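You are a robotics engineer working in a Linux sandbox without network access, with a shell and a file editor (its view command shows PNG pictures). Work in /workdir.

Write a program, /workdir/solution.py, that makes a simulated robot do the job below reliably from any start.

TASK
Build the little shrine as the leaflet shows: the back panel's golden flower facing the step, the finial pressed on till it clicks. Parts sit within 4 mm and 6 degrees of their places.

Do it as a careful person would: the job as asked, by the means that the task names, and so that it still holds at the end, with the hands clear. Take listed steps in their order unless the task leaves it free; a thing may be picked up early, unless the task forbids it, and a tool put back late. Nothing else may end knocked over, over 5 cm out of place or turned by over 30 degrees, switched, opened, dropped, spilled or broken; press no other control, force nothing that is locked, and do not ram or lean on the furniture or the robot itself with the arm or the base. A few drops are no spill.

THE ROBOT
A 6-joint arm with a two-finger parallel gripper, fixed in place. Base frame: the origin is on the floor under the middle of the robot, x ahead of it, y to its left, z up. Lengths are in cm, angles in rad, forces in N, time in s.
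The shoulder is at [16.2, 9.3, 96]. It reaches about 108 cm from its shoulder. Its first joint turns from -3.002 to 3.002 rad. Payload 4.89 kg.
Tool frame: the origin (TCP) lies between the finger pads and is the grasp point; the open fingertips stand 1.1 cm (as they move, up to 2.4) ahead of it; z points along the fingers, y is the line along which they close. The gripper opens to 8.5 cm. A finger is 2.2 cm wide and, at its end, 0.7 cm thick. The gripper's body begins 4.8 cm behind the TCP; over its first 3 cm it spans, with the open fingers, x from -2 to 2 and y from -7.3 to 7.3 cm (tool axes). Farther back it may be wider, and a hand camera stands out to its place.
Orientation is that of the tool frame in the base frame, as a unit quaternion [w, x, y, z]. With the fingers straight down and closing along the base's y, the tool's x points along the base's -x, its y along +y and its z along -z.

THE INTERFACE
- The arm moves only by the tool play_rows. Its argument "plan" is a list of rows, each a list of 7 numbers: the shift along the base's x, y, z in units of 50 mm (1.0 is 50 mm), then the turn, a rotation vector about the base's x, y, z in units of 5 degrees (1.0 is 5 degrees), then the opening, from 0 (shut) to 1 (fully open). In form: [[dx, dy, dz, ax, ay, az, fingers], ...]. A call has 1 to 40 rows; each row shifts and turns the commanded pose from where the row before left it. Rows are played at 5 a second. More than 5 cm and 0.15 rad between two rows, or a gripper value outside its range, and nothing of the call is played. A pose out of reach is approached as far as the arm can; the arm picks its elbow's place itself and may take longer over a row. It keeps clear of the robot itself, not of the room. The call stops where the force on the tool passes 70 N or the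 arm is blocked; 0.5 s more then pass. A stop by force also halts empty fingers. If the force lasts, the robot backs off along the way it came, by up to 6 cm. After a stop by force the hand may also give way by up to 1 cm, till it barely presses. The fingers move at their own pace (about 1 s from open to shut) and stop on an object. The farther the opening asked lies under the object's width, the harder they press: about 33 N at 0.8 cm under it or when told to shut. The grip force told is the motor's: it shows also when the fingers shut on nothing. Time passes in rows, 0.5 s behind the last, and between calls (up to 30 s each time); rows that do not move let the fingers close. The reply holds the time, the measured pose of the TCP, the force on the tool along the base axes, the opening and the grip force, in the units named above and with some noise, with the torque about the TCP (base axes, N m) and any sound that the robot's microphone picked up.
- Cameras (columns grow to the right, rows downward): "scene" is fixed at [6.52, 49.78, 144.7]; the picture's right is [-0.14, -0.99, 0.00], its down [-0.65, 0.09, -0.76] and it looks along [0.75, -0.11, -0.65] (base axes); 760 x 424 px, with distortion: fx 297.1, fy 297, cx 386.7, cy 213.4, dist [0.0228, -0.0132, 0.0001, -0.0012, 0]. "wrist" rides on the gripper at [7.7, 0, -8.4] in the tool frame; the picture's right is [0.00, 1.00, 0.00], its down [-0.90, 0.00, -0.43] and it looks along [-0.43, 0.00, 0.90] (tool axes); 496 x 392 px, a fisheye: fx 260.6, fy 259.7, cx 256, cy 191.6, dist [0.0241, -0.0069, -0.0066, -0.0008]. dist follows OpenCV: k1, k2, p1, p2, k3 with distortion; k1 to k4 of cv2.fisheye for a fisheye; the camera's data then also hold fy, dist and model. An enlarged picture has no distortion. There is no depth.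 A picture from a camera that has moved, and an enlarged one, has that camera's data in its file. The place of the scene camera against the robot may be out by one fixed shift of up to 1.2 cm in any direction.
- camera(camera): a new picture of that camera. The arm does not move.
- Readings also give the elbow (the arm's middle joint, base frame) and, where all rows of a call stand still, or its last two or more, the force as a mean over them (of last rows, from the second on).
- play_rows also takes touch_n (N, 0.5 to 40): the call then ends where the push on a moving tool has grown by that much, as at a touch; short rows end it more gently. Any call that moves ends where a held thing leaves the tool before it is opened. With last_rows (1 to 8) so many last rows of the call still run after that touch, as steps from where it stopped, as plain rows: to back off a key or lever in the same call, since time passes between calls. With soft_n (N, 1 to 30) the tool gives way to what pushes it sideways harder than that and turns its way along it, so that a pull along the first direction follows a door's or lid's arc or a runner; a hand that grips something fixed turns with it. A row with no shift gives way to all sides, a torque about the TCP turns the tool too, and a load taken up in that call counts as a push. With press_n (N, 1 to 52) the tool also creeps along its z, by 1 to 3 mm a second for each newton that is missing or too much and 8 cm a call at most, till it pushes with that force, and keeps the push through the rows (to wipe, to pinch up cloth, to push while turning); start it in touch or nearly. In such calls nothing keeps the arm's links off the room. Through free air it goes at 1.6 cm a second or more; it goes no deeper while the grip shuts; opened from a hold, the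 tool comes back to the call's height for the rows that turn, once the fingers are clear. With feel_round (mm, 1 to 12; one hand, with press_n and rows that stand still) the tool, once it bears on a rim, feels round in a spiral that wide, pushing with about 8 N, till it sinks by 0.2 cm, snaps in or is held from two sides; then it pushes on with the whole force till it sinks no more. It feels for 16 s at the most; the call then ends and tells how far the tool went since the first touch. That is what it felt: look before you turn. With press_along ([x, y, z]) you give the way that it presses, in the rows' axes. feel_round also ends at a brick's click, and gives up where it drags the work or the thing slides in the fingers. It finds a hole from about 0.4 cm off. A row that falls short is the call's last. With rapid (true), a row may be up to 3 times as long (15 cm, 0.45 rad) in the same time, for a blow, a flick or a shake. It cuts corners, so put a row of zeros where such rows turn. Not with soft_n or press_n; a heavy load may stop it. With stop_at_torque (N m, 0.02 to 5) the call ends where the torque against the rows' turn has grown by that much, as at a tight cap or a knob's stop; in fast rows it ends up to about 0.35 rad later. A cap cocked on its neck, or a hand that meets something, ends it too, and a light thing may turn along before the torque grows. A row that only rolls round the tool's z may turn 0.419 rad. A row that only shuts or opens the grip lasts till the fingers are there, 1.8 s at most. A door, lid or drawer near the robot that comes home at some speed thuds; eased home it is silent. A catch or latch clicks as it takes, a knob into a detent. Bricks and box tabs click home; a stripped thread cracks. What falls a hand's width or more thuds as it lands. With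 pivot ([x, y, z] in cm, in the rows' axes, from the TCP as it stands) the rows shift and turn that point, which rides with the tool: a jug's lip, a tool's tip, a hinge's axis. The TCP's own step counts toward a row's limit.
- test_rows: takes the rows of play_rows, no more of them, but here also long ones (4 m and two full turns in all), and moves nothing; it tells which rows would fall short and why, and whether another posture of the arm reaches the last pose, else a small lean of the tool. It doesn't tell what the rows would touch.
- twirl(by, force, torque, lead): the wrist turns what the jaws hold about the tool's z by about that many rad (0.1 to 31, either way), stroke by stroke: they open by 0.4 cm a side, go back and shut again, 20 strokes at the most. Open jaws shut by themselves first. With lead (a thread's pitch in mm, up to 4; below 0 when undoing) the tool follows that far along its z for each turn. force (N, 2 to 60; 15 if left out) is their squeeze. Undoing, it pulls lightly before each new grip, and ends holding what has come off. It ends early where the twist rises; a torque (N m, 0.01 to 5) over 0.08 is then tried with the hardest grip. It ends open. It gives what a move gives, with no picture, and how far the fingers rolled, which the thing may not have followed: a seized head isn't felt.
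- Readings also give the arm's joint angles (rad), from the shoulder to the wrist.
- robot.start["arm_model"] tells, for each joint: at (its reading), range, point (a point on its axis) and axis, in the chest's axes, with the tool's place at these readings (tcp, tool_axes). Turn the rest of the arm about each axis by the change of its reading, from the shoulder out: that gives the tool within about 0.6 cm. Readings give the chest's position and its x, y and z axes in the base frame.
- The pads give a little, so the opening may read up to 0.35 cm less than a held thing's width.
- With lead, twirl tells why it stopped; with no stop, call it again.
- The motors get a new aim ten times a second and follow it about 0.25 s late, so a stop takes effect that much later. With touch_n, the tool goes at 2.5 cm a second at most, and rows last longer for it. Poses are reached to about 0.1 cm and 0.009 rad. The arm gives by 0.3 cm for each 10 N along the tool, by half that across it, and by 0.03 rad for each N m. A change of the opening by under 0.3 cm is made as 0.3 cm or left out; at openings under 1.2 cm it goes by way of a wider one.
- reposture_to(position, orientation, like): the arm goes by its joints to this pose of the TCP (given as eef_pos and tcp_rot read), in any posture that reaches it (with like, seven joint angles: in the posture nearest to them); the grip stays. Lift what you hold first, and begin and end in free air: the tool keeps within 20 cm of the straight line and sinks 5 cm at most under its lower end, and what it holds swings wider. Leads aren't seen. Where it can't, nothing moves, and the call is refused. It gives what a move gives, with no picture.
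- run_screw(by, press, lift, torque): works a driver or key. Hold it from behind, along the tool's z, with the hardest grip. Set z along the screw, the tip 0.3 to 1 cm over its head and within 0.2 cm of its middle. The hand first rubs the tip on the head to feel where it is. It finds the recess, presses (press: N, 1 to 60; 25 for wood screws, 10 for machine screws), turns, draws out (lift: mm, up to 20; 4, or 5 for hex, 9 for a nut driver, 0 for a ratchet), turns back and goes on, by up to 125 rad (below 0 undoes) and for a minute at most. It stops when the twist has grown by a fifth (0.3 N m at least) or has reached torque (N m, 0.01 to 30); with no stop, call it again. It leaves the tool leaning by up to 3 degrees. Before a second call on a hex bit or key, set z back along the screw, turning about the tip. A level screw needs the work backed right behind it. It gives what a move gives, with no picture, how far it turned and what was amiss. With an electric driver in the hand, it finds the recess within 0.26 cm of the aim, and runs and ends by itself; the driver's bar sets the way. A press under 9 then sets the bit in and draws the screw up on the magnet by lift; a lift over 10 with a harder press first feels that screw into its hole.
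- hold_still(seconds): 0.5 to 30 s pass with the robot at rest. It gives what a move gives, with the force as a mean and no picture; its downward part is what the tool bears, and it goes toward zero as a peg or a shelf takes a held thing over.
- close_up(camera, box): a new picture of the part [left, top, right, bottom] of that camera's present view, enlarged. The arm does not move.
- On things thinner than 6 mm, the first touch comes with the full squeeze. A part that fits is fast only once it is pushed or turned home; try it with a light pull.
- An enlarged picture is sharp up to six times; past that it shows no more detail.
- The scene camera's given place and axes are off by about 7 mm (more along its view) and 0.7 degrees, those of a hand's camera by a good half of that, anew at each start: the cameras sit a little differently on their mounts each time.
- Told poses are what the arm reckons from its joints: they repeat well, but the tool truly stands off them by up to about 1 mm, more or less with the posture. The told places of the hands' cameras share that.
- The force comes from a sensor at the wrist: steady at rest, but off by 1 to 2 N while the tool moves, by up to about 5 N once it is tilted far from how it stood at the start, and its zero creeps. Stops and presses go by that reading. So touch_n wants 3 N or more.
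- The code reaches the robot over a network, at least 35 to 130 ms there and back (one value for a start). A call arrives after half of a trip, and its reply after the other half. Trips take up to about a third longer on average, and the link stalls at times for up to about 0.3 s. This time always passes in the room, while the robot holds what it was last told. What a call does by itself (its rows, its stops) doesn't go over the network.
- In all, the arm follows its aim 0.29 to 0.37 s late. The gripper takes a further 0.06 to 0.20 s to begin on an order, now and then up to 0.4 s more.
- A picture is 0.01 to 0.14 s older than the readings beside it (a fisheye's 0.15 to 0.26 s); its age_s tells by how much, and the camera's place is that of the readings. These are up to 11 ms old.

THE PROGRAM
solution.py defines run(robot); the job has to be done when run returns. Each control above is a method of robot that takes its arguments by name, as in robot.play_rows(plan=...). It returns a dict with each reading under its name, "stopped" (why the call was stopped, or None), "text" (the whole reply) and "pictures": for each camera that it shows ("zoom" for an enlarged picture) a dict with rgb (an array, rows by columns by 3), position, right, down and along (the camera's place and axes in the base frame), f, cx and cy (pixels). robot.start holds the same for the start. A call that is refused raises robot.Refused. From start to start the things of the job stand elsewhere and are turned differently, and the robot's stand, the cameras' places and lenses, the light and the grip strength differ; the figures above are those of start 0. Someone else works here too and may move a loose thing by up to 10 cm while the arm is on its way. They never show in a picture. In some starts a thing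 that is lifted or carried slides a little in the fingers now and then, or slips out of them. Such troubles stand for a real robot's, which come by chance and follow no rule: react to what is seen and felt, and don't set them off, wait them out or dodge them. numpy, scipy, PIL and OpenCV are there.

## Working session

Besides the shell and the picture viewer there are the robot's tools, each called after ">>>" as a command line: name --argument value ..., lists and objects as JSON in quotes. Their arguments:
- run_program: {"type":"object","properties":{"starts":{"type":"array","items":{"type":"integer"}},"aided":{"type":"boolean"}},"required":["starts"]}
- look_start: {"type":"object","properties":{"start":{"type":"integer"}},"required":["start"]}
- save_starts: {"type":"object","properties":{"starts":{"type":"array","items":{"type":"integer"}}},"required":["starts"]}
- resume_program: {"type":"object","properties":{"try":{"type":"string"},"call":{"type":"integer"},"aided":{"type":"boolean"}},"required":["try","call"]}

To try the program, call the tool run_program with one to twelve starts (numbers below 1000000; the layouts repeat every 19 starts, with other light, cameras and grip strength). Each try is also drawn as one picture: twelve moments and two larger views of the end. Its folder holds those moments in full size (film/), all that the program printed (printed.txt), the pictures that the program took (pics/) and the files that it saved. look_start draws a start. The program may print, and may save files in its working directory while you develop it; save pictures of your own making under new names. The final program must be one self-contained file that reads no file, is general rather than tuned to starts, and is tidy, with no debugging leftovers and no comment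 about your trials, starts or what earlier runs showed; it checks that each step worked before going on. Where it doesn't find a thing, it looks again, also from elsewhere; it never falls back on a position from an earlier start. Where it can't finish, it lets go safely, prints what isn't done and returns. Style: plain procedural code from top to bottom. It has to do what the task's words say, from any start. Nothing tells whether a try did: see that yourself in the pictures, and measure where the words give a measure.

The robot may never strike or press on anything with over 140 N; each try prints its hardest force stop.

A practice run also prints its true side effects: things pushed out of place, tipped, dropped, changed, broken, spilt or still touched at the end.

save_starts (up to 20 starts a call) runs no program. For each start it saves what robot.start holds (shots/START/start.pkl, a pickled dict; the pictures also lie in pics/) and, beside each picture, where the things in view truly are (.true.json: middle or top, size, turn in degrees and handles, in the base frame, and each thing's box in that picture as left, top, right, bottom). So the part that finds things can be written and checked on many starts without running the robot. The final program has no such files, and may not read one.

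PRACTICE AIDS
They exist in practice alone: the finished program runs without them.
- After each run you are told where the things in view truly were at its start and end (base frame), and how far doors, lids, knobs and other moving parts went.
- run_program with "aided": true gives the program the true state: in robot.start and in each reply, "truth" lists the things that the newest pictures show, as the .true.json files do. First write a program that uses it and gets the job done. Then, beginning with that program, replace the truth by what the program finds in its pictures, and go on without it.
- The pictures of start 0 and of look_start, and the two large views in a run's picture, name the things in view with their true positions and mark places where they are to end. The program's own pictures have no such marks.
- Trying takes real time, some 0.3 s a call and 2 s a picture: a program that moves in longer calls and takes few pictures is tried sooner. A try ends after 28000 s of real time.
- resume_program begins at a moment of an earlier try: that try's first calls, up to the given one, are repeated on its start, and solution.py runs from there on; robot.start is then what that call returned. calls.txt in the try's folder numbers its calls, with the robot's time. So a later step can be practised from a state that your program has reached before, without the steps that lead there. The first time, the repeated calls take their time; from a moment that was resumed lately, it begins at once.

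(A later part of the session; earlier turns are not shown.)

View /tmp/m0.png

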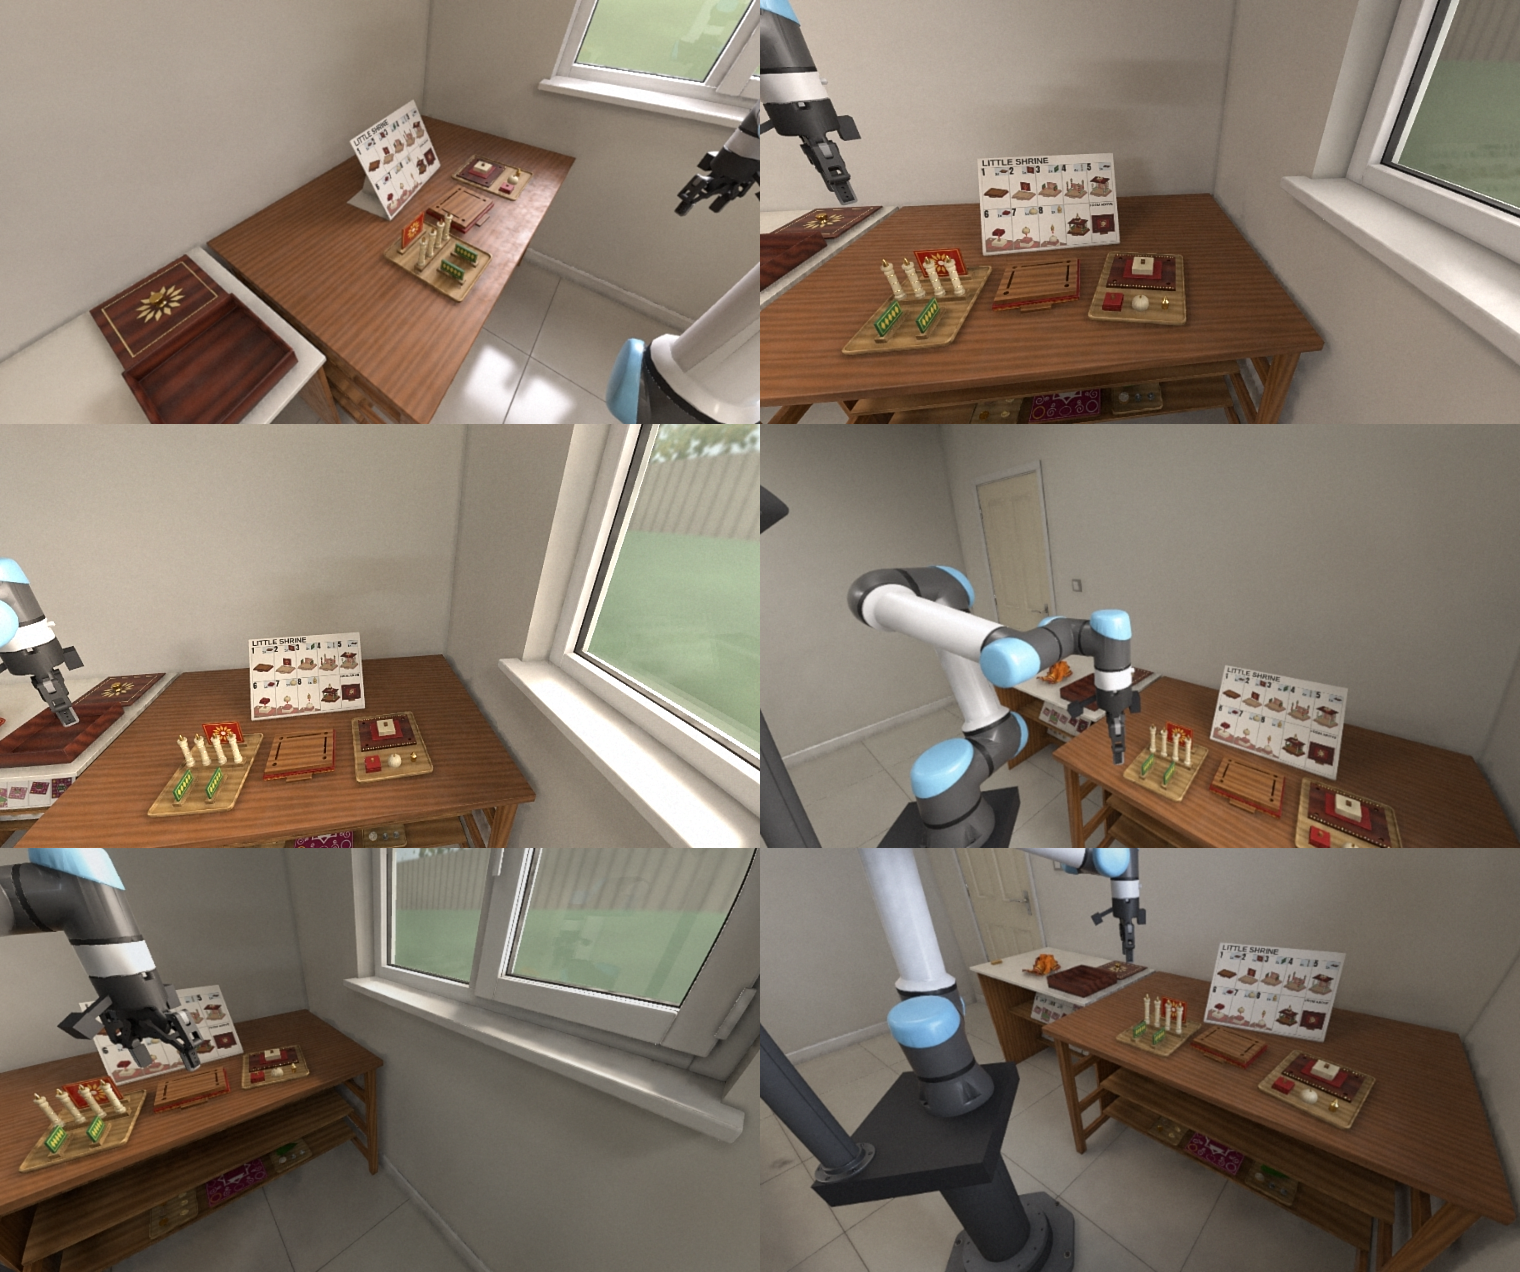

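View /tmp/m6.png

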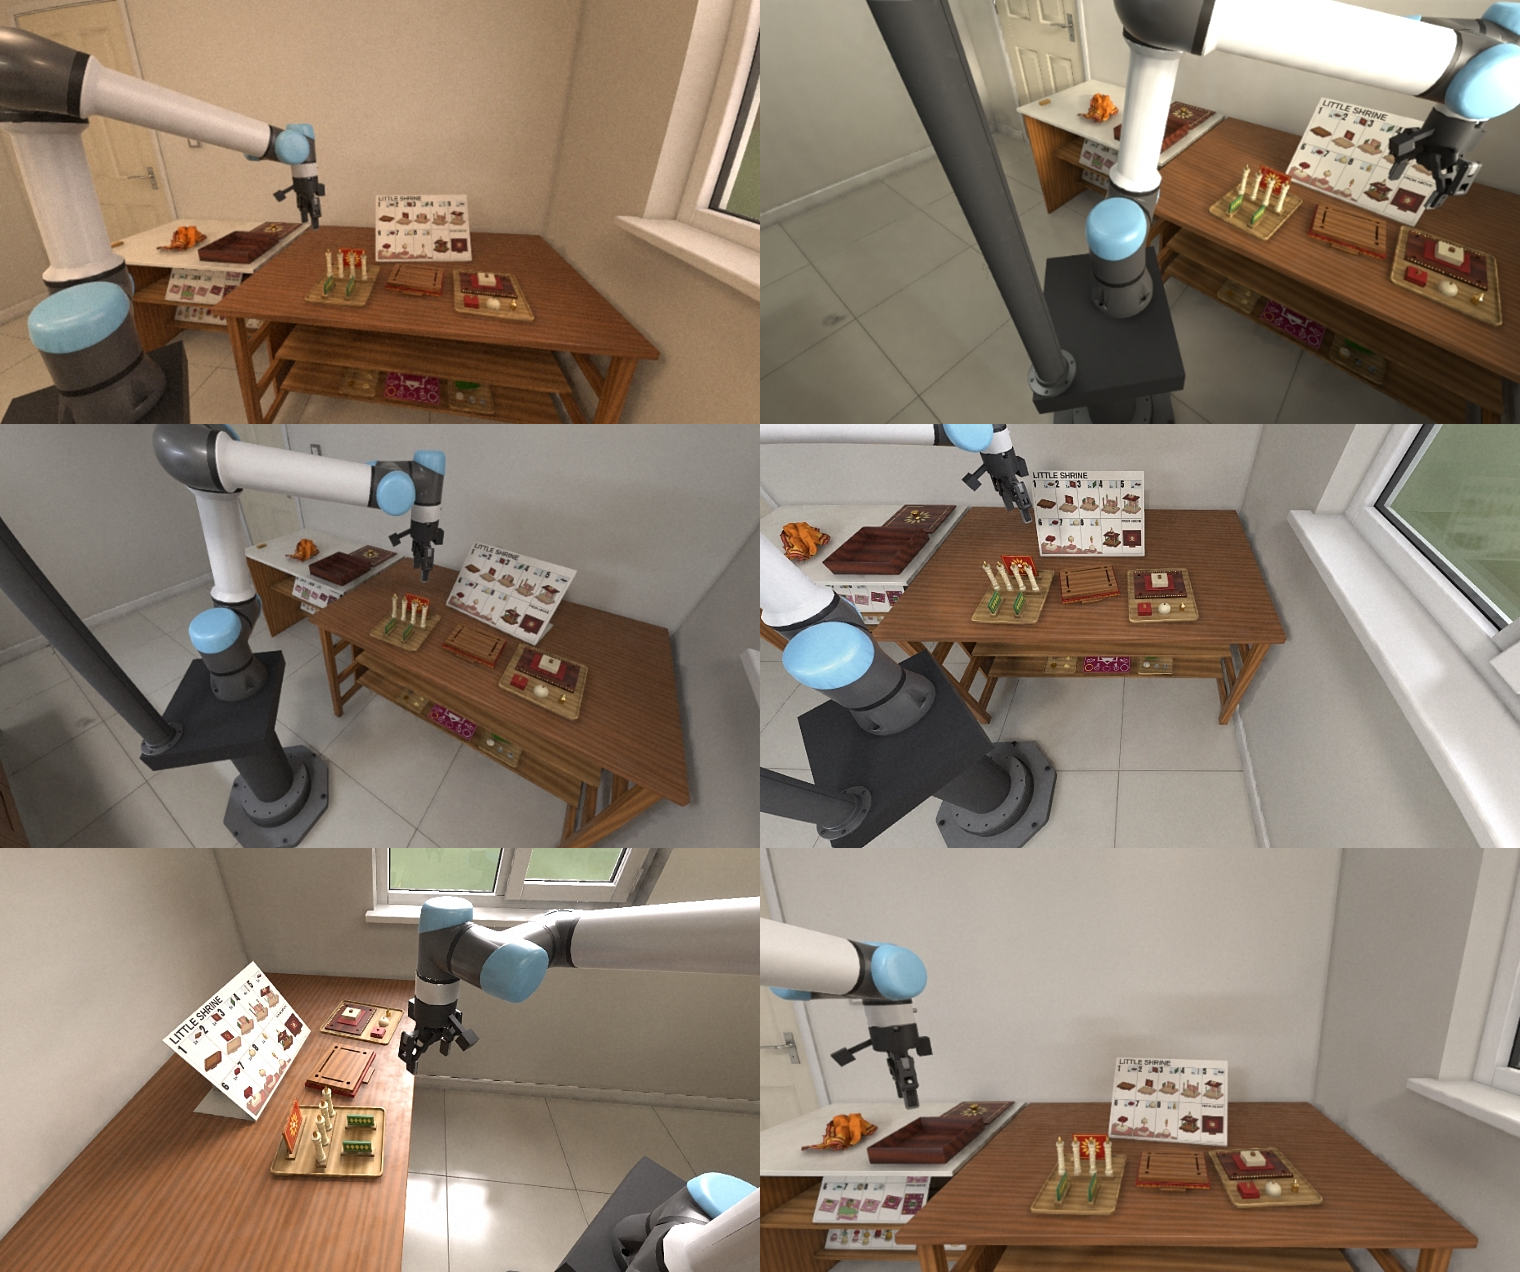

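View /tmp/m12.png

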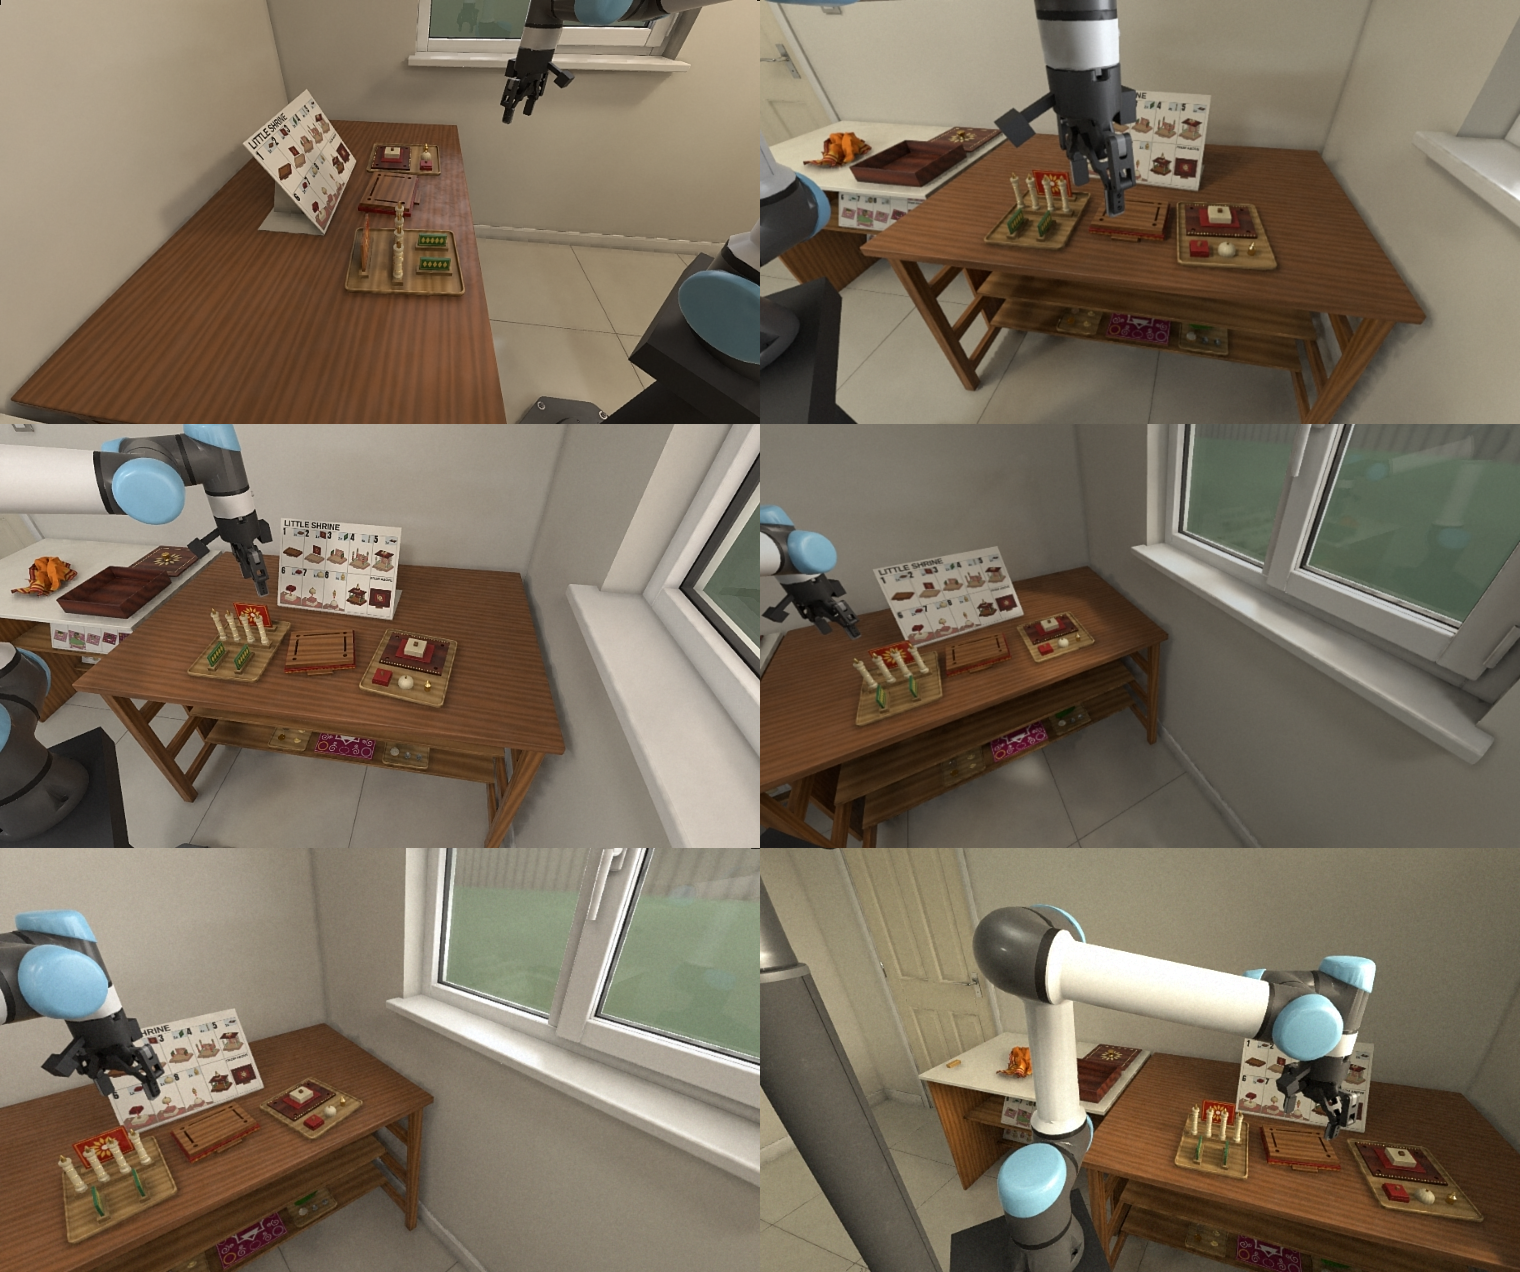

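```bash
cd /workdir; cat > solution.py <<'E'
import numpy as np, os
from PIL import Image
def run(robot):
    print(os.getcwd(), os.listdir('.'))
    for i,b in enumerate([[212,148,368,258],[215,150,295,205],[285,150,365,205],[215,200,295,255],[285,200,365,255],[75,235,235,360],[220,245,335,320],[320,245,440,330]]):
        r=robot.close_up(camera='scene',box=b)
        print(r['text'])
        p=r['pictures']['zoom']
        print({k:(v if k!='rgb' else v.shape) for k,v in p.items()})
    r=robot.close_up(camera='wrist',box=[100,100,300,300])
    p=r['pictures']['zoom']
    print({k:(v if k!='rgb' else v.shape) for k,v in p.items()})
    print(r.keys())
E
```

```text
(no output)
```

>>> run_program --starts '[1]' --aided true

```text
start 1: the program ran to its end; ended at 1 s after 9 calls; force stops 0; side effects: none; picture: runs/002_start1/film.png
truly, at the start (base frame, cm): shrine plinth middle [72.7, 12.4, 75.5], turned -41.0 degrees; shrine pillar middle [48.3, 33.8, 80.9], turned -45.0 degrees; shrine pillar middle [51.4, 30.6, 80.9], turned -45.0 degrees; shrine pillar middle [54.6, 27.4, 80.9], turned -45.0 degrees; shrine pillar middle [57.8, 24.2, 80.9], turned -45.0 degrees; green side rail middle [44.2, 25.8, 76.9], turned 45.0 degrees; green side rail middle [49.9, 20.2, 76.9], turned 45.0 degrees; painted back panel middle [58.7, 34.6, 79.4], turned -45.0 degrees; shrine roof middle [93.9, -5.4, 76.6], turned -56.0 degrees; square tower tier middle [79.7, -7.5, 75.9], turned -56.0 degrees; ribbed tower dome middle [83.4, -13.1, 76.2], turned -56.0 degrees; small tower finial middle [86.8, -18.1, 76.3], turned -56.0 degrees; shrine pillar tray middle [52.0, 27.9, 74.9], turned -45.0 degrees
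truly, at the end (base frame, cm): shrine plinth middle [72.7, 12.4, 75.5], turned -41.0 degrees; shrine pillar middle [48.3, 33.8, 80.9], turned -45.0 degrees; shrine pillar middle [51.4, 30.6, 80.9], turned -45.0 degrees; shrine pillar middle [54.6, 27.4, 80.9], turned -45.0 degrees; shrine pillar middle [57.8, 24.2, 80.9], turned -45.0 degrees; green side rail middle [44.2, 25.8, 76.9], turned 45.0 degrees; green side rail middle [49.9, 20.2, 76.9], turned 45.0 degrees; painted back panel middle [58.7, 34.6, 79.4], turned -45.0 degrees; shrine roof middle [93.9, -5.4, 76.6], turned -56.0 degrees; square tower tier middle [79.7, -7.5, 75.9], turned -56.0 degrees; ribbed tower dome middle [83.4, -13.1, 76.2], turned -56.0 degrees; small tower finial middle [86.8, -18.1, 76.3], turned -56.0 degrees; shrine pillar tray middle [52.0, 27.9, 74.9], turned -45.0 degrees
gb': (422, 760, 3)}
7.68 times; it has an f, cx and cy of its own
{'position': array([ 41.39, -48.88, 129.08]), 'right': array([ 0.6257, -0.78  ,  0.    ]), 'down': array([-0.3599, -0.2887, -0.8872]), 'along': array([ 0.6921,  0.5552, -0.4614]), 'f': 2312.4, 'cx': 1385.3, 'cy': 485.4, 'age_s': 0.087, 'rgb': (422, 760, 3)}
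7.67 times; it has an f, cx and cy of its own
{'position': array([ 41.39, -48.88, 129.08]), 'right': array([ 0.6257, -0.78  ,  0.    ]), 'down': array([-0.3599, -0.2887, -0.8872]), 'along': array([ 0.6921,  0.5552, -0.4614]), 'f': 2308.9, 'cx': 851.6, 'cy': 485.8, 'age_s': 0.087, 'rgb': (422, 760, 3)}
7.68 times; it has an f, cx and cy of its own
{'position': array([ 41.39, -48.88, 129.08]), 'right': array([ 0.6257, -0.78  ,  0.    ]), 'down': array([-0.3599, -0.2887, -0.8872]), 'along': array([ 0.6921,  0.5552, -0.4614]), 'f': 2312.4, 'cx': 1385.3, 'cy': 102.4, 'age_s': 0.086, 'rgb': (422, 760, 3)}
7.66 times; it has an f, cx and cy of its own
{'position': array([ 41.39, -48.88, 129.08]), 'right': array([ 0.6257, -0.78  ,  0.    ]), 'down': array([-0.3599, -0.2887, -0.8872]), 'along': array([ 0.6921,  0.5552, -0.4614]), 'f': 2305.5, 'cx': 850.9, 'cy': 102.7, 'age_s': 0.096, 'rgb': (422, 760, 3)}
3.40 times; it has an f, cx and cy of its own
{'position': array([ 41.39, -48.88, 129.08]), 'right': array([ 0.6257, -0.78  ,  0.    ]), 'down': array([-0.3599, -0.2887, -0.8872]), 'along': array([ 0.6921,  0.5552, -0.4614]), 'f': 1023.3, 'cx': 1158.9, 'cy': -72.7, 'age_s': 0.106, 'rgb': (422, 760, 3)}
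5.63 times; it has an f, cx and cy of its own
{'position': array([ 41.39, -48.88, 129.08]), 'right': array([ 0.6257, -0.78  ,  0.    ]), 'down': array([-0.3599, -0.2887, -0.8872]), 'along': array([ 0.6921,  0.5552, -0.4614]), 'f': 1694.3, 'cx': 990.4, 'cy': -176.8, 'age_s': 0.106, 'rgb': (422, 760, 3)}
4.98 times; it has an f, cx and cy of its own
{'position': array([ 41.39, -48.88, 129.08]), 'right': array([ 0.6257, -0.78  ,  0.    ]), 'down': array([-0.3599, -0.2887, -0.8872]), 'along': array([ 0.6921,  0.5552, -0.4614]), 'f': 1498.1, 'cx': 412.9, 'cy': -157.1, 'age_s': 0.082, 'rgb': (422, 760, 3)}
{'position': array([ 38.39,  23.7 , 116.01]), 'right': array([-2.e-03,  1.e+00,  3.e-04]), 'down': array([0.9015, 0.0017, 0.4327]), 'along': array([ 0.4327,  0.0011, -0.9015]), 'f': 537.8, 'cx': 393.8, 'cy': 224.3, 'age_s': 0.191, 'rgb': (496, 496, 3)}
dict_keys(['stopped', 'text', '2.06 times; it has an f, cx and cy of its own', 'truth', 'pictures'])
```

```bash
cd /workdir; ls -R runs/002_start1; head -c 1200 runs/002_start1/printed.txt; cat runs/002_start1/calls.txt; python3 -c "
from PIL import Image
import glob
f=sorted(glob.glob('runs/002_start1/pics/*zoom*.png'))
print(f)
W=Image.new('RGB',(1520,422*2))
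for i,n in enumerate(f[1:5]): W.paste(Image.open(n),((i%2)*760,(i//2)*422))
W.save('/tmp/a.png')
W=Image.new('RGB',(1520,422*2))
for i,n in enumerate([f[0]]+f[5:8]): W.paste(Image.open(n),((i%2)*760,(i//2)*422))
W.save('/tmp/b.png')
"
```

```text
runs/002_start1:
calls.txt
film
film.png
pics
printed.txt
solution.py

runs/002_start1/film:
00_0s.png
01_0s.png
02_0s.png
03_0s.png
04_0s.png
05_0s.png
06_1s.png
07_1s.png
08_1s.png
09_1s.png
10_1s.png
11_1s.png

runs/002_start1/pics:
000_scene.json
000_scene.png
000_wrist.json
000_wrist.png
001_zoom.json
001_zoom.png
002_zoom.json
002_zoom.png
003_zoom.json
003_zoom.png
004_zoom.json
004_zoom.png
005_zoom.json
005_zoom.png
006_zoom.json
006_zoom.png
007_zoom.json
007_zoom.png
008_zoom.json
008_zoom.png
009_zoom.json
009_zoom.png
/workdir/runs/002_start1 ['.link', 'solution.py', 'printed.txt', 'pics']
3.84 times; it has an f, cx and cy of its own
{'position': array([ 41.39, -48.88, 129.08]), 'right': array([ 0.6257, -0.78  ,  0.    ]), 'down': array([-0.3599, -0.2887, -0.8872]), 'along': array([ 0.6921,  0.5552, -0.4614]), 'f': 1154.4, 'cx': 748.2, 'cy': 250.5, 'age_s': 0.087, 'rgb': (422, 760, 3)}
7.68 times; it has an f, cx and cy of its own
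{'position': array([ 41.39, -48.88, 129.08]), 'right': array([ 0.6257, -0.78  ,  0.    ]), 'down': array([-0.3599, -0.2887, -0.8872]), 'along': array([ 0.6921,  0.5552, -0.4614]), 'f': 2312.4, 'cx': 1385.3, 'cy': 485.4, 'age_s': 0.087, 'rgb': (422, 760, 3)}
7.67 times; it has an f, cx and cy of its own
{'position': array([ 41.39, -48.88, 129.08]), 'right': array([ 0.6257, -0.78  ,  0.    ]), 'down': array([-0.3599, -0.2887, -0.8872]), 'along': array([ 0.6921,  0.5552, -0.4614]), 'f': 2308.9, 'cx': 851.6, 'cy': 485.8, 'age_s': 0.087, 'rgb': (422, 760, 3)}
7.68 times; it has an f, cx and cy of its own
{'position': array([ 41.39, -48.88, 129.08]), 'right': array([ 0.6257, -0.78  ,  0.    ]), 'down': array([-0.3599, -0.2887, -0.8872]), 'along': array([ 0.6921,  0.5552, -01 0.1 s close_up
2 0.2 s close_up
3 0.3 s close_up
4 0.4 s close_up
5 0.5 s close_up
6 0.6 s close_up
7 0.7 s close_up
8 0.8 s close_up
9 0.9 s close_up
['runs/002_start1/pics/001_zoom.png', 'runs/002_start1/pics/002_zoom.png', 'runs/002_start1/pics/003_zoom.png', 'runs/002_start1/pics/004_zoom.png', 'runs/002_start1/pics/005_zoom.png', 'runs/002_start1/pics/006_zoom.png', 'runs/002_start1/pics/007_zoom.png', 'runs/002_start1/pics/008_zoom.png', 'runs/002_start1/pics/009_zoom.png']
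```

View /tmp/a.png

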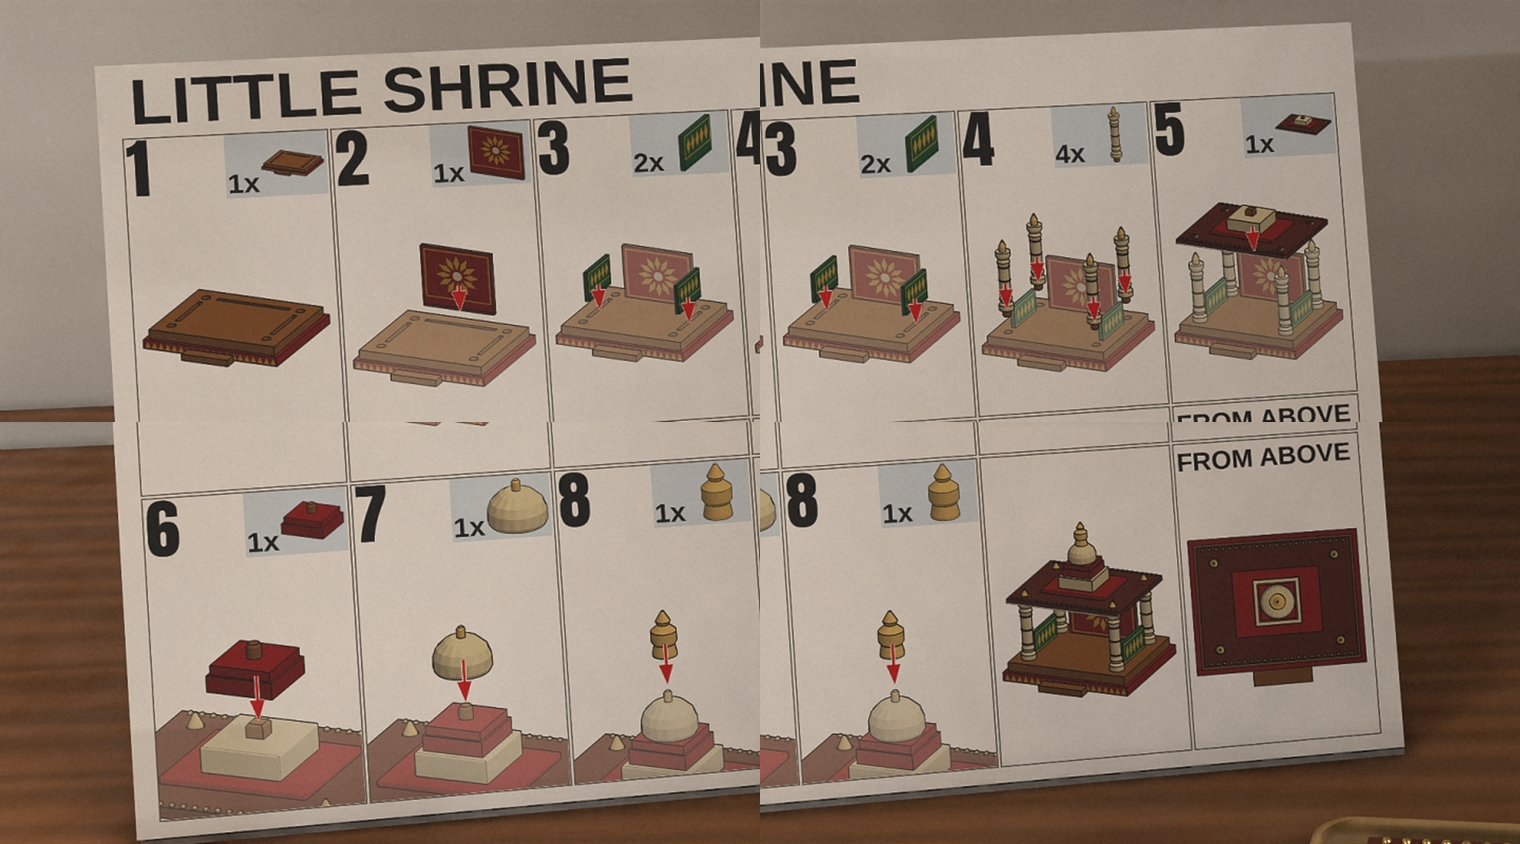

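View /tmp/b.png

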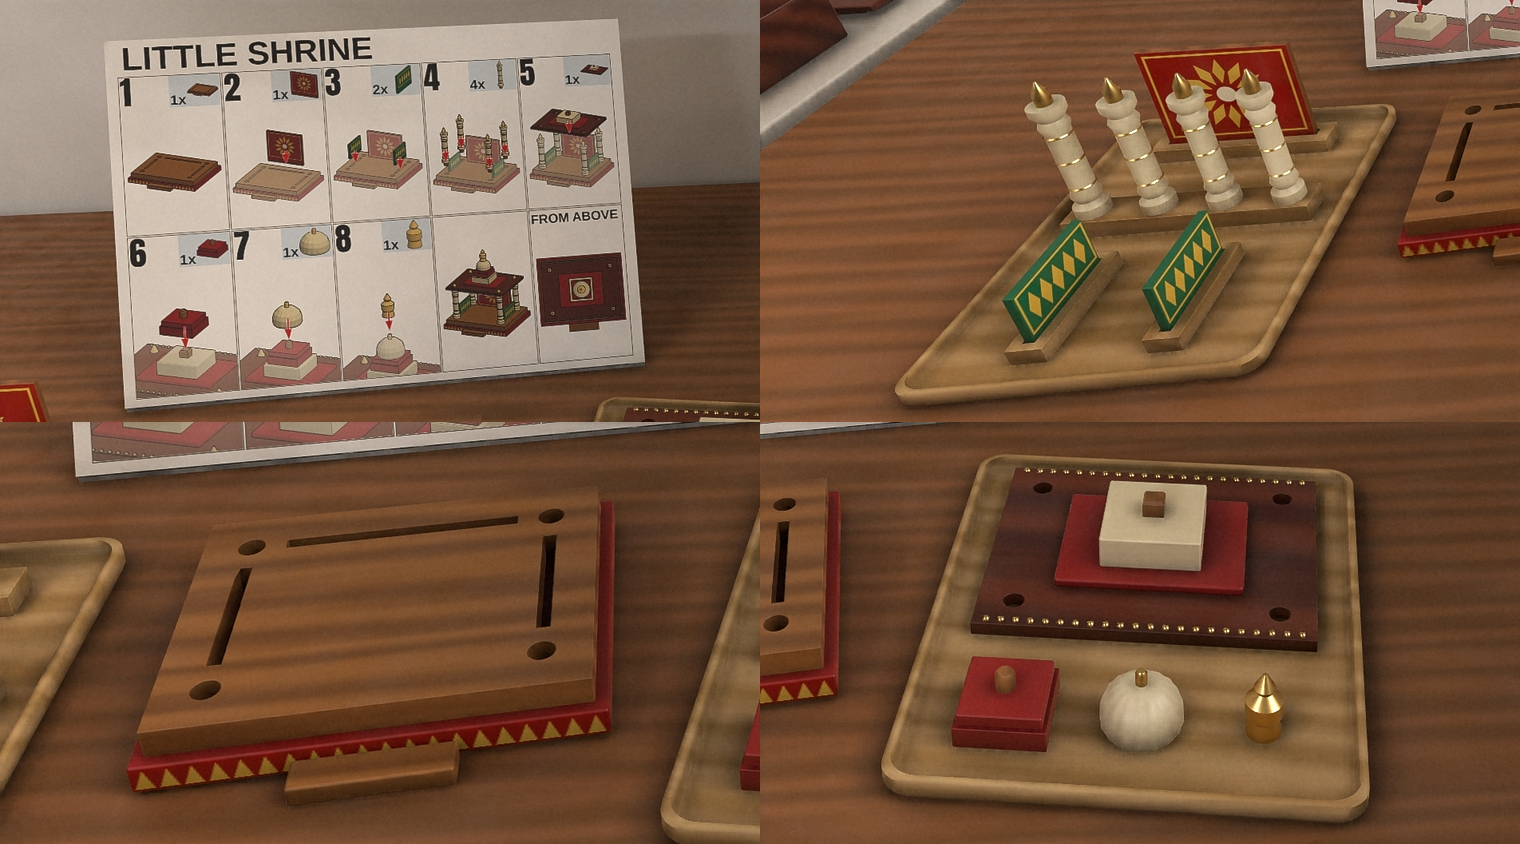

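View /workdir/runs/002_start1/film.png

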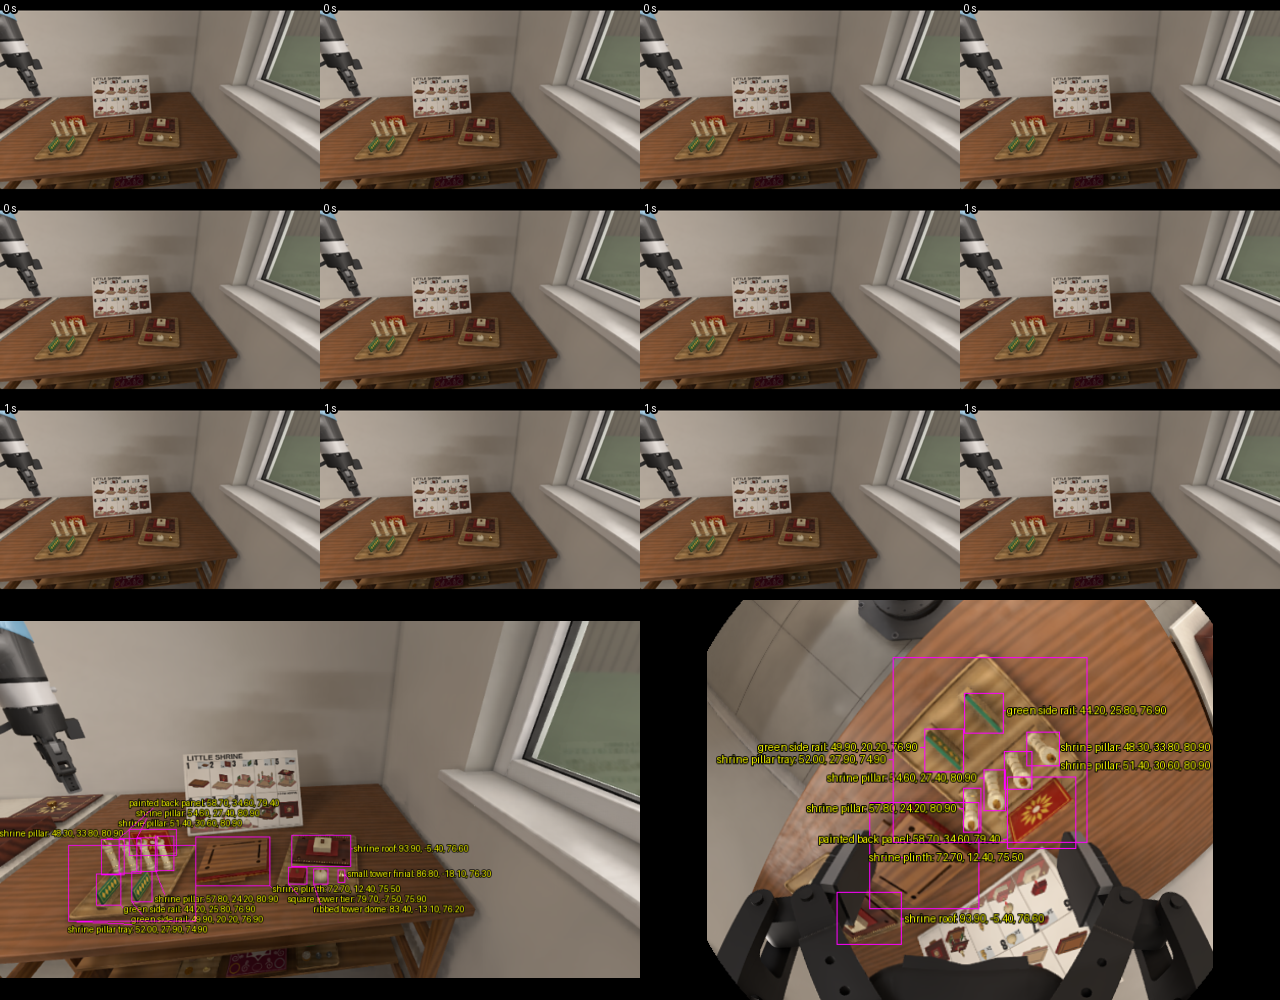

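```bash
mkdir -p /workdir/dev; cd /workdir
cat > dev/base.py <<'E'
import numpy as np, pickle
from scipy.spatial.transform import Rotation as Rot
def Rz(a): return Rot.from_rotvec([0,0,a]).as_matrix()
def toolR(az, tilt=0.0):
    """az: azimuth of -tool x (camera on the other side); tilt>0: fingers lean towards az"""
    R0=np.array([[-1,0,0],[0,1,0],[0,0,-1.]])
    return Rz(az)@Rot.from_rotvec([0,-tilt,0]).as_matrix()@R0
S={}
def note(r):
    if 'eef_pos' in r:
        S['p']=np.array(r['eef_pos'],float); q=r['tcp_rot']; S['R']=Rot.from_quat([q[1],q[2],q[3],q[0]]).as_matrix(); S['r']=r
    return r
def move(robot,p,R,g,step=4.0,**kw):
    d=np.array(p)-S['p']; w=Rot.from_matrix(R@S['R'].T).as_rotvec()
    n=int(max(1,np.ceil(np.linalg.norm(d)/step),np.ceil(np.linalg.norm(w)/0.14)))
    row=list(d/n/5)+list(np.degrees(w)/n/5)+[g]
    r=note(robot.play_rows(plan=[[float(x) for x in row]]*n+[[0,0,0,0,0,0,g]]*2,**kw))
    print('move',np.round(p,2),'err',np.round(S['p']-p,2),np.round(np.degrees(Rot.from_matrix(S['R']@R.T).as_rotvec()),2),r['stopped'],r['time'],list(r.get('pictures',{})))
    return r
def fish(pic,P):
    d=np.array(P)-pic['position']; x,y,z=d@pic['right'],d@pic['down'],d@pic['along']
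    th=np.arctan2(np.hypot(x,y),z); k=pic['dist']; td=th*(1+k[0]*th**2+k[1]*th**4+k[2]*th**6+k[3]*th**8); s=td/max(np.hypot(x,y),1e-9)
    return pic['cx']+pic['f']*x*s, pic['cy']+pic['fy']*y*s
E
cat dev/base.py > solution.py; cat >> solution.py <<'E'
def run(robot):
    note(robot.start); T={}
    tr=robot.start['truth']; print(tr)
    for t in (tr['things'] if isinstance(tr,dict) else tr): T.setdefault(t['name'],[]).append(t)
    out=[]
    def shot(tag,P=None,half=None):
        r=robot.camera(camera='wrist'); pic=r['pictures']['wrist']
        out.append((tag,pic,S['p'],S['R'],S['r']['joint angles']))
        if P is not None:
            for Q,h in zip(P,half):
                u,v=fish(pic,Q); b=[max(0,u-h),max(0,v-h),min(496,u+h),min(392,v+h)]
                z=robot.close_up(camera='wrist',box=[int(x) for x in b])['pictures']['zoom']; out.append((tag+'z',z,S['p'],S['R'],S['r']['joint angles']))
    pl=T['shrine plinth'][0]; c=np.array(pl['centre']); a=np.radians(pl['yaw'])
    r=move(robot,[S['p'][0],S['p'][1],112],S['R'],1); print(r['text'])
    def view(target,az,tilt,dist):
        R=toolR(az,tilt); al=R@np.array([-0.43,0,0.903]); cam=np.array(target)-al*dist
        return cam-R@np.array([7.7,0,-8.4]),R
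    for az,tilt,dist in [(90,-20,24),(90,10,24),(0,-20,24),(0,0,28),(-45,-20,24),(135,-20,26)]:
        p,R=view(c+[0,0,1.5],a+np.radians(az),np.radians(tilt),dist)
        p[2]=max(p[2],94)
        move(robot,p,R,1); r=move(robot,p,R,1); print(r['text'])
        shot('plinth',[c+[0,0,1.5]],[125])
    move(robot,[60,0,110],toolR(0.7,0),1)
    for i in range(3):
        r=note(robot.play_rows(plan=[[0,0,0,0,0,0,1]]*2)); print(r['eef_pos'],r['tcp_rot'])
    for i in range(6):
        r=note(robot.play_rows(plan=[[0.004,0,0,0,0,0,1]]+[[0,0,0,0,0,0,1]]*2)); print(r['eef_pos'],r['tcp_rot'])
    print(robot.test_rows(plan=[[8,0,-5,0,0,0,1]]))
    print(robot.test_rows(plan=[[7.4,0,-5,0,0,0,1]]))
    sc=robot.start['pictures']['scene']
    d=S['p']+[0,0,9]-sc['position']; u=sc['cx']+sc['f']*(d@sc['right'])/(d@sc['along']); v=sc['cy']+sc['f']*(d@sc['down'])/(d@sc['along'])
    move(robot,[70,0,92],toolR(-np.pi/4-0.1,0),1)
    d=S['p']+[0,0,9]-sc['position']; u=sc['cx']+sc['f']*(d@sc['right'])/(d@sc['along']); v=sc['cy']+sc['f']*(d@sc['down'])/(d@sc['along'])
    z=robot.close_up(camera='scene',box=[int(u-80),max(0,int(v-60)),int(u+80),int(v+60)])['pictures']['zoom']; out.append(('hand',z,S['p'],S['R'],None))
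    pickle.dump(out,open('out.pkl','wb'))
E
```

```text
(no output)
```

>>> run_program --starts '[1]' --aided true

```text
start 1: the program ran to its end; ended at 43 s after 39 calls; force stops 0; side effects: none; picture: runs/003_start1/film.png
truly, at the start (base frame, cm): shrine plinth middle [72.7, 12.4, 75.5], turned -41.0 degrees; shrine pillar middle [48.3, 33.8, 80.9], turned -45.0 degrees; shrine pillar middle [51.4, 30.6, 80.9], turned -45.0 degrees; shrine pillar middle [54.6, 27.4, 80.9], turned -45.0 degrees; shrine pillar middle [57.8, 24.2, 80.9], turned -45.0 degrees; green side rail middle [44.2, 25.8, 76.9], turned 45.0 degrees; green side rail middle [49.9, 20.2, 76.9], turned 45.0 degrees; painted back panel middle [58.7, 34.6, 79.4], turned -45.0 degrees; shrine roof middle [93.9, -5.4, 76.6], turned -56.0 degrees; square tower tier middle [79.7, -7.5, 75.9], turned -56.0 degrees; ribbed tower dome middle [83.4, -13.1, 76.2], turned -56.0 degrees; small tower finial middle [86.8, -18.1, 76.3], turned -56.0 degrees; shrine pillar tray middle [52.0, 27.9, 74.9], turned -45.0 degrees
truly, at the end (base frame, cm): shrine plinth middle [72.7, 12.4, 75.5], turned -41.0 degrees; shrine pillar middle [48.3, 33.8, 80.9], turned -45.0 degrees; shrine pillar middle [51.4, 30.6, 80.9], turned -45.0 degrees; shrine pillar middle [54.6, 27.4, 80.9], turned -45.0 degrees; shrine pillar middle [57.8, 24.2, 80.9], turned -45.0 degrees; green side rail middle [44.2, 25.8, 76.9], turned 45.0 degrees; green side rail middle [49.9, 20.2, 76.9], turned 45.0 degrees; painted back panel middle [58.7, 34.6, 79.4], turned -45.0 degrees; shrine roof middle [93.9, -5.4, 76.6], turned -56.0 degrees; square tower tier middle [79.7, -7.5, 75.9], turned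 -56.0 degrees; ribbed tower dome middle [83.4, -13.1, 76.2], turned -56.0 degrees; small tower finial middle [86.8, -18.1, 76.3], turned -56.0 degrees; shrine roof tray middle [90.0, -8.1, 74.6], turned -56.0 degrees; shrine pillar tray middle [52.0, 27.9, 74.9], turned -45.0 degrees; little shrine leaflet middle [92.2, 31.7, 87.3], turned -42.0 degrees
ld fall short: row 1 (row 1: joint 3, 6 at its end (1 is at the shoulder); short by 5.1 cm and 0.017 rad; no clear posture reaches the last pose from here)', 'would fall short': 'row 1 (row 1: joint 3, 6 at its end (1 is at the shoulder); short by 5.1 cm and 0.017 rad; no clear posture reaches the last pose from here)', 'truth': [{'name': 'shrine plinth', 'centre': [72.7, 12.4, 75.5], 'size': [20.2, 18.0, 3.0], 'yaw': -41.0, 'tilt': 0, 'foot_top_z': [74.0, 77.0]}, {'name': 'shrine pillar', 'centre': [48.3, 33.8, 80.9], 'size': [2.2, 2.2, 12.5], 'yaw': -45.0, 'tilt': 0, 'foot_top_z': [74.7, 87.2]}, {'name': 'shrine pillar', 'centre': [51.4, 30.6, 80.9], 'size': [2.2, 2.2, 12.5], 'yaw': -45.0, 'tilt': 0, 'foot_top_z': [74.7, 87.2]}, {'name': 'shrine pillar', 'centre': [54.6, 27.4, 80.9], 'size': [2.2, 2.2, 12.5], 'yaw': -45.0, 'tilt': 0, 'foot_top_z': [74.7, 87.2]}, {'name': 'shrine pillar', 'centre': [57.8, 24.2, 80.9], 'size': [2.2, 2.2, 12.5], 'yaw': -45.0, 'tilt': 0, 'foot_top_z': [74.7, 87.2]}, {'name': 'green side rail', 'centre': [44.2, 25.8, 76.9], 'size': [7.0, 0.6, 4.8], 'yaw': 45.0, 'tilt': 0, 'foot_top_z': [74.5, 79.3]}, {'name': 'green side rail', 'centre': [49.9, 20.2, 76.9], 'size': [7.0, 0.6, 4.8], 'yaw': 45.0, 'tilt': 0, 'foot_top_z': [74.5, 79.3]}, {'name': 'painted back panel', 'centre': [58.7, 34.6, 79.4], 'size': [11.0, 0.6, 9.8], 'yaw': -45.0, 'tilt': 0, 'foot_top_z': [74.5, 84.3]}, {'name': 'shrine roof',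 'centre': [93.9, -5.4, 76.6], 'size': [18.4, 14.4, 4.3], 'yaw': -56.0, 'tilt': 0, 'foot_top_z': [74.5, 78.8]}, {'name': 'square tower tier', 'centre': [79.7, -7.5, 75.9], 'size': [4.6, 4.6, 2.9], 'yaw': -56.0, 'tilt': 0, 'foot_top_z': [74.5, 77.4]}, {'name': 'ribbed tower dome', 'centre': [83.4, -13.1, 76.2], 'size': [4.1, 4.1, 3.4], 'yaw': -56.0, 'tilt': 0, 'foot_top_z': [74.5, 77.9]}, {'name': 'small tower finial', 'centre': [86.8, -18.1, 76.3], 'size': [1.9, 1.9, 3.6], 'yaw': -56.0, 'tilt': 0, 'foot_top_z': [74.5, 78.1]}, {'name': 'little shrine leaflet', 'centre': [92.2, 31.7, 87.3], 'size': [42.0, 19.3, 26.5], 'yaw': -42.0, 'tilt': 0, 'foot_top_z': [74.0, 100.5]}, {'name': 'shrine pillar tray', 'centre': [52.0, 27.9, 74.9], 'size': [21.0, 27.0, 1.9], 'yaw': -45.0, 'tilt': 0, 'foot_top_z': [74.0, 75.9]}, {'name': 'shrine roof tray', 'centre': [90.0, -8.1, 74.6], 'size': [23.0, 27.0, 1.3], 'yaw': -56.0, 'tilt': 0, 'foot_top_z': [74.0, 75.3]}], 'pictures': {}}
move [70  0 92] err [ 0.06 -0.01 -0.02] [ 0.1  -0.05  0.16] None 42.7 []
```

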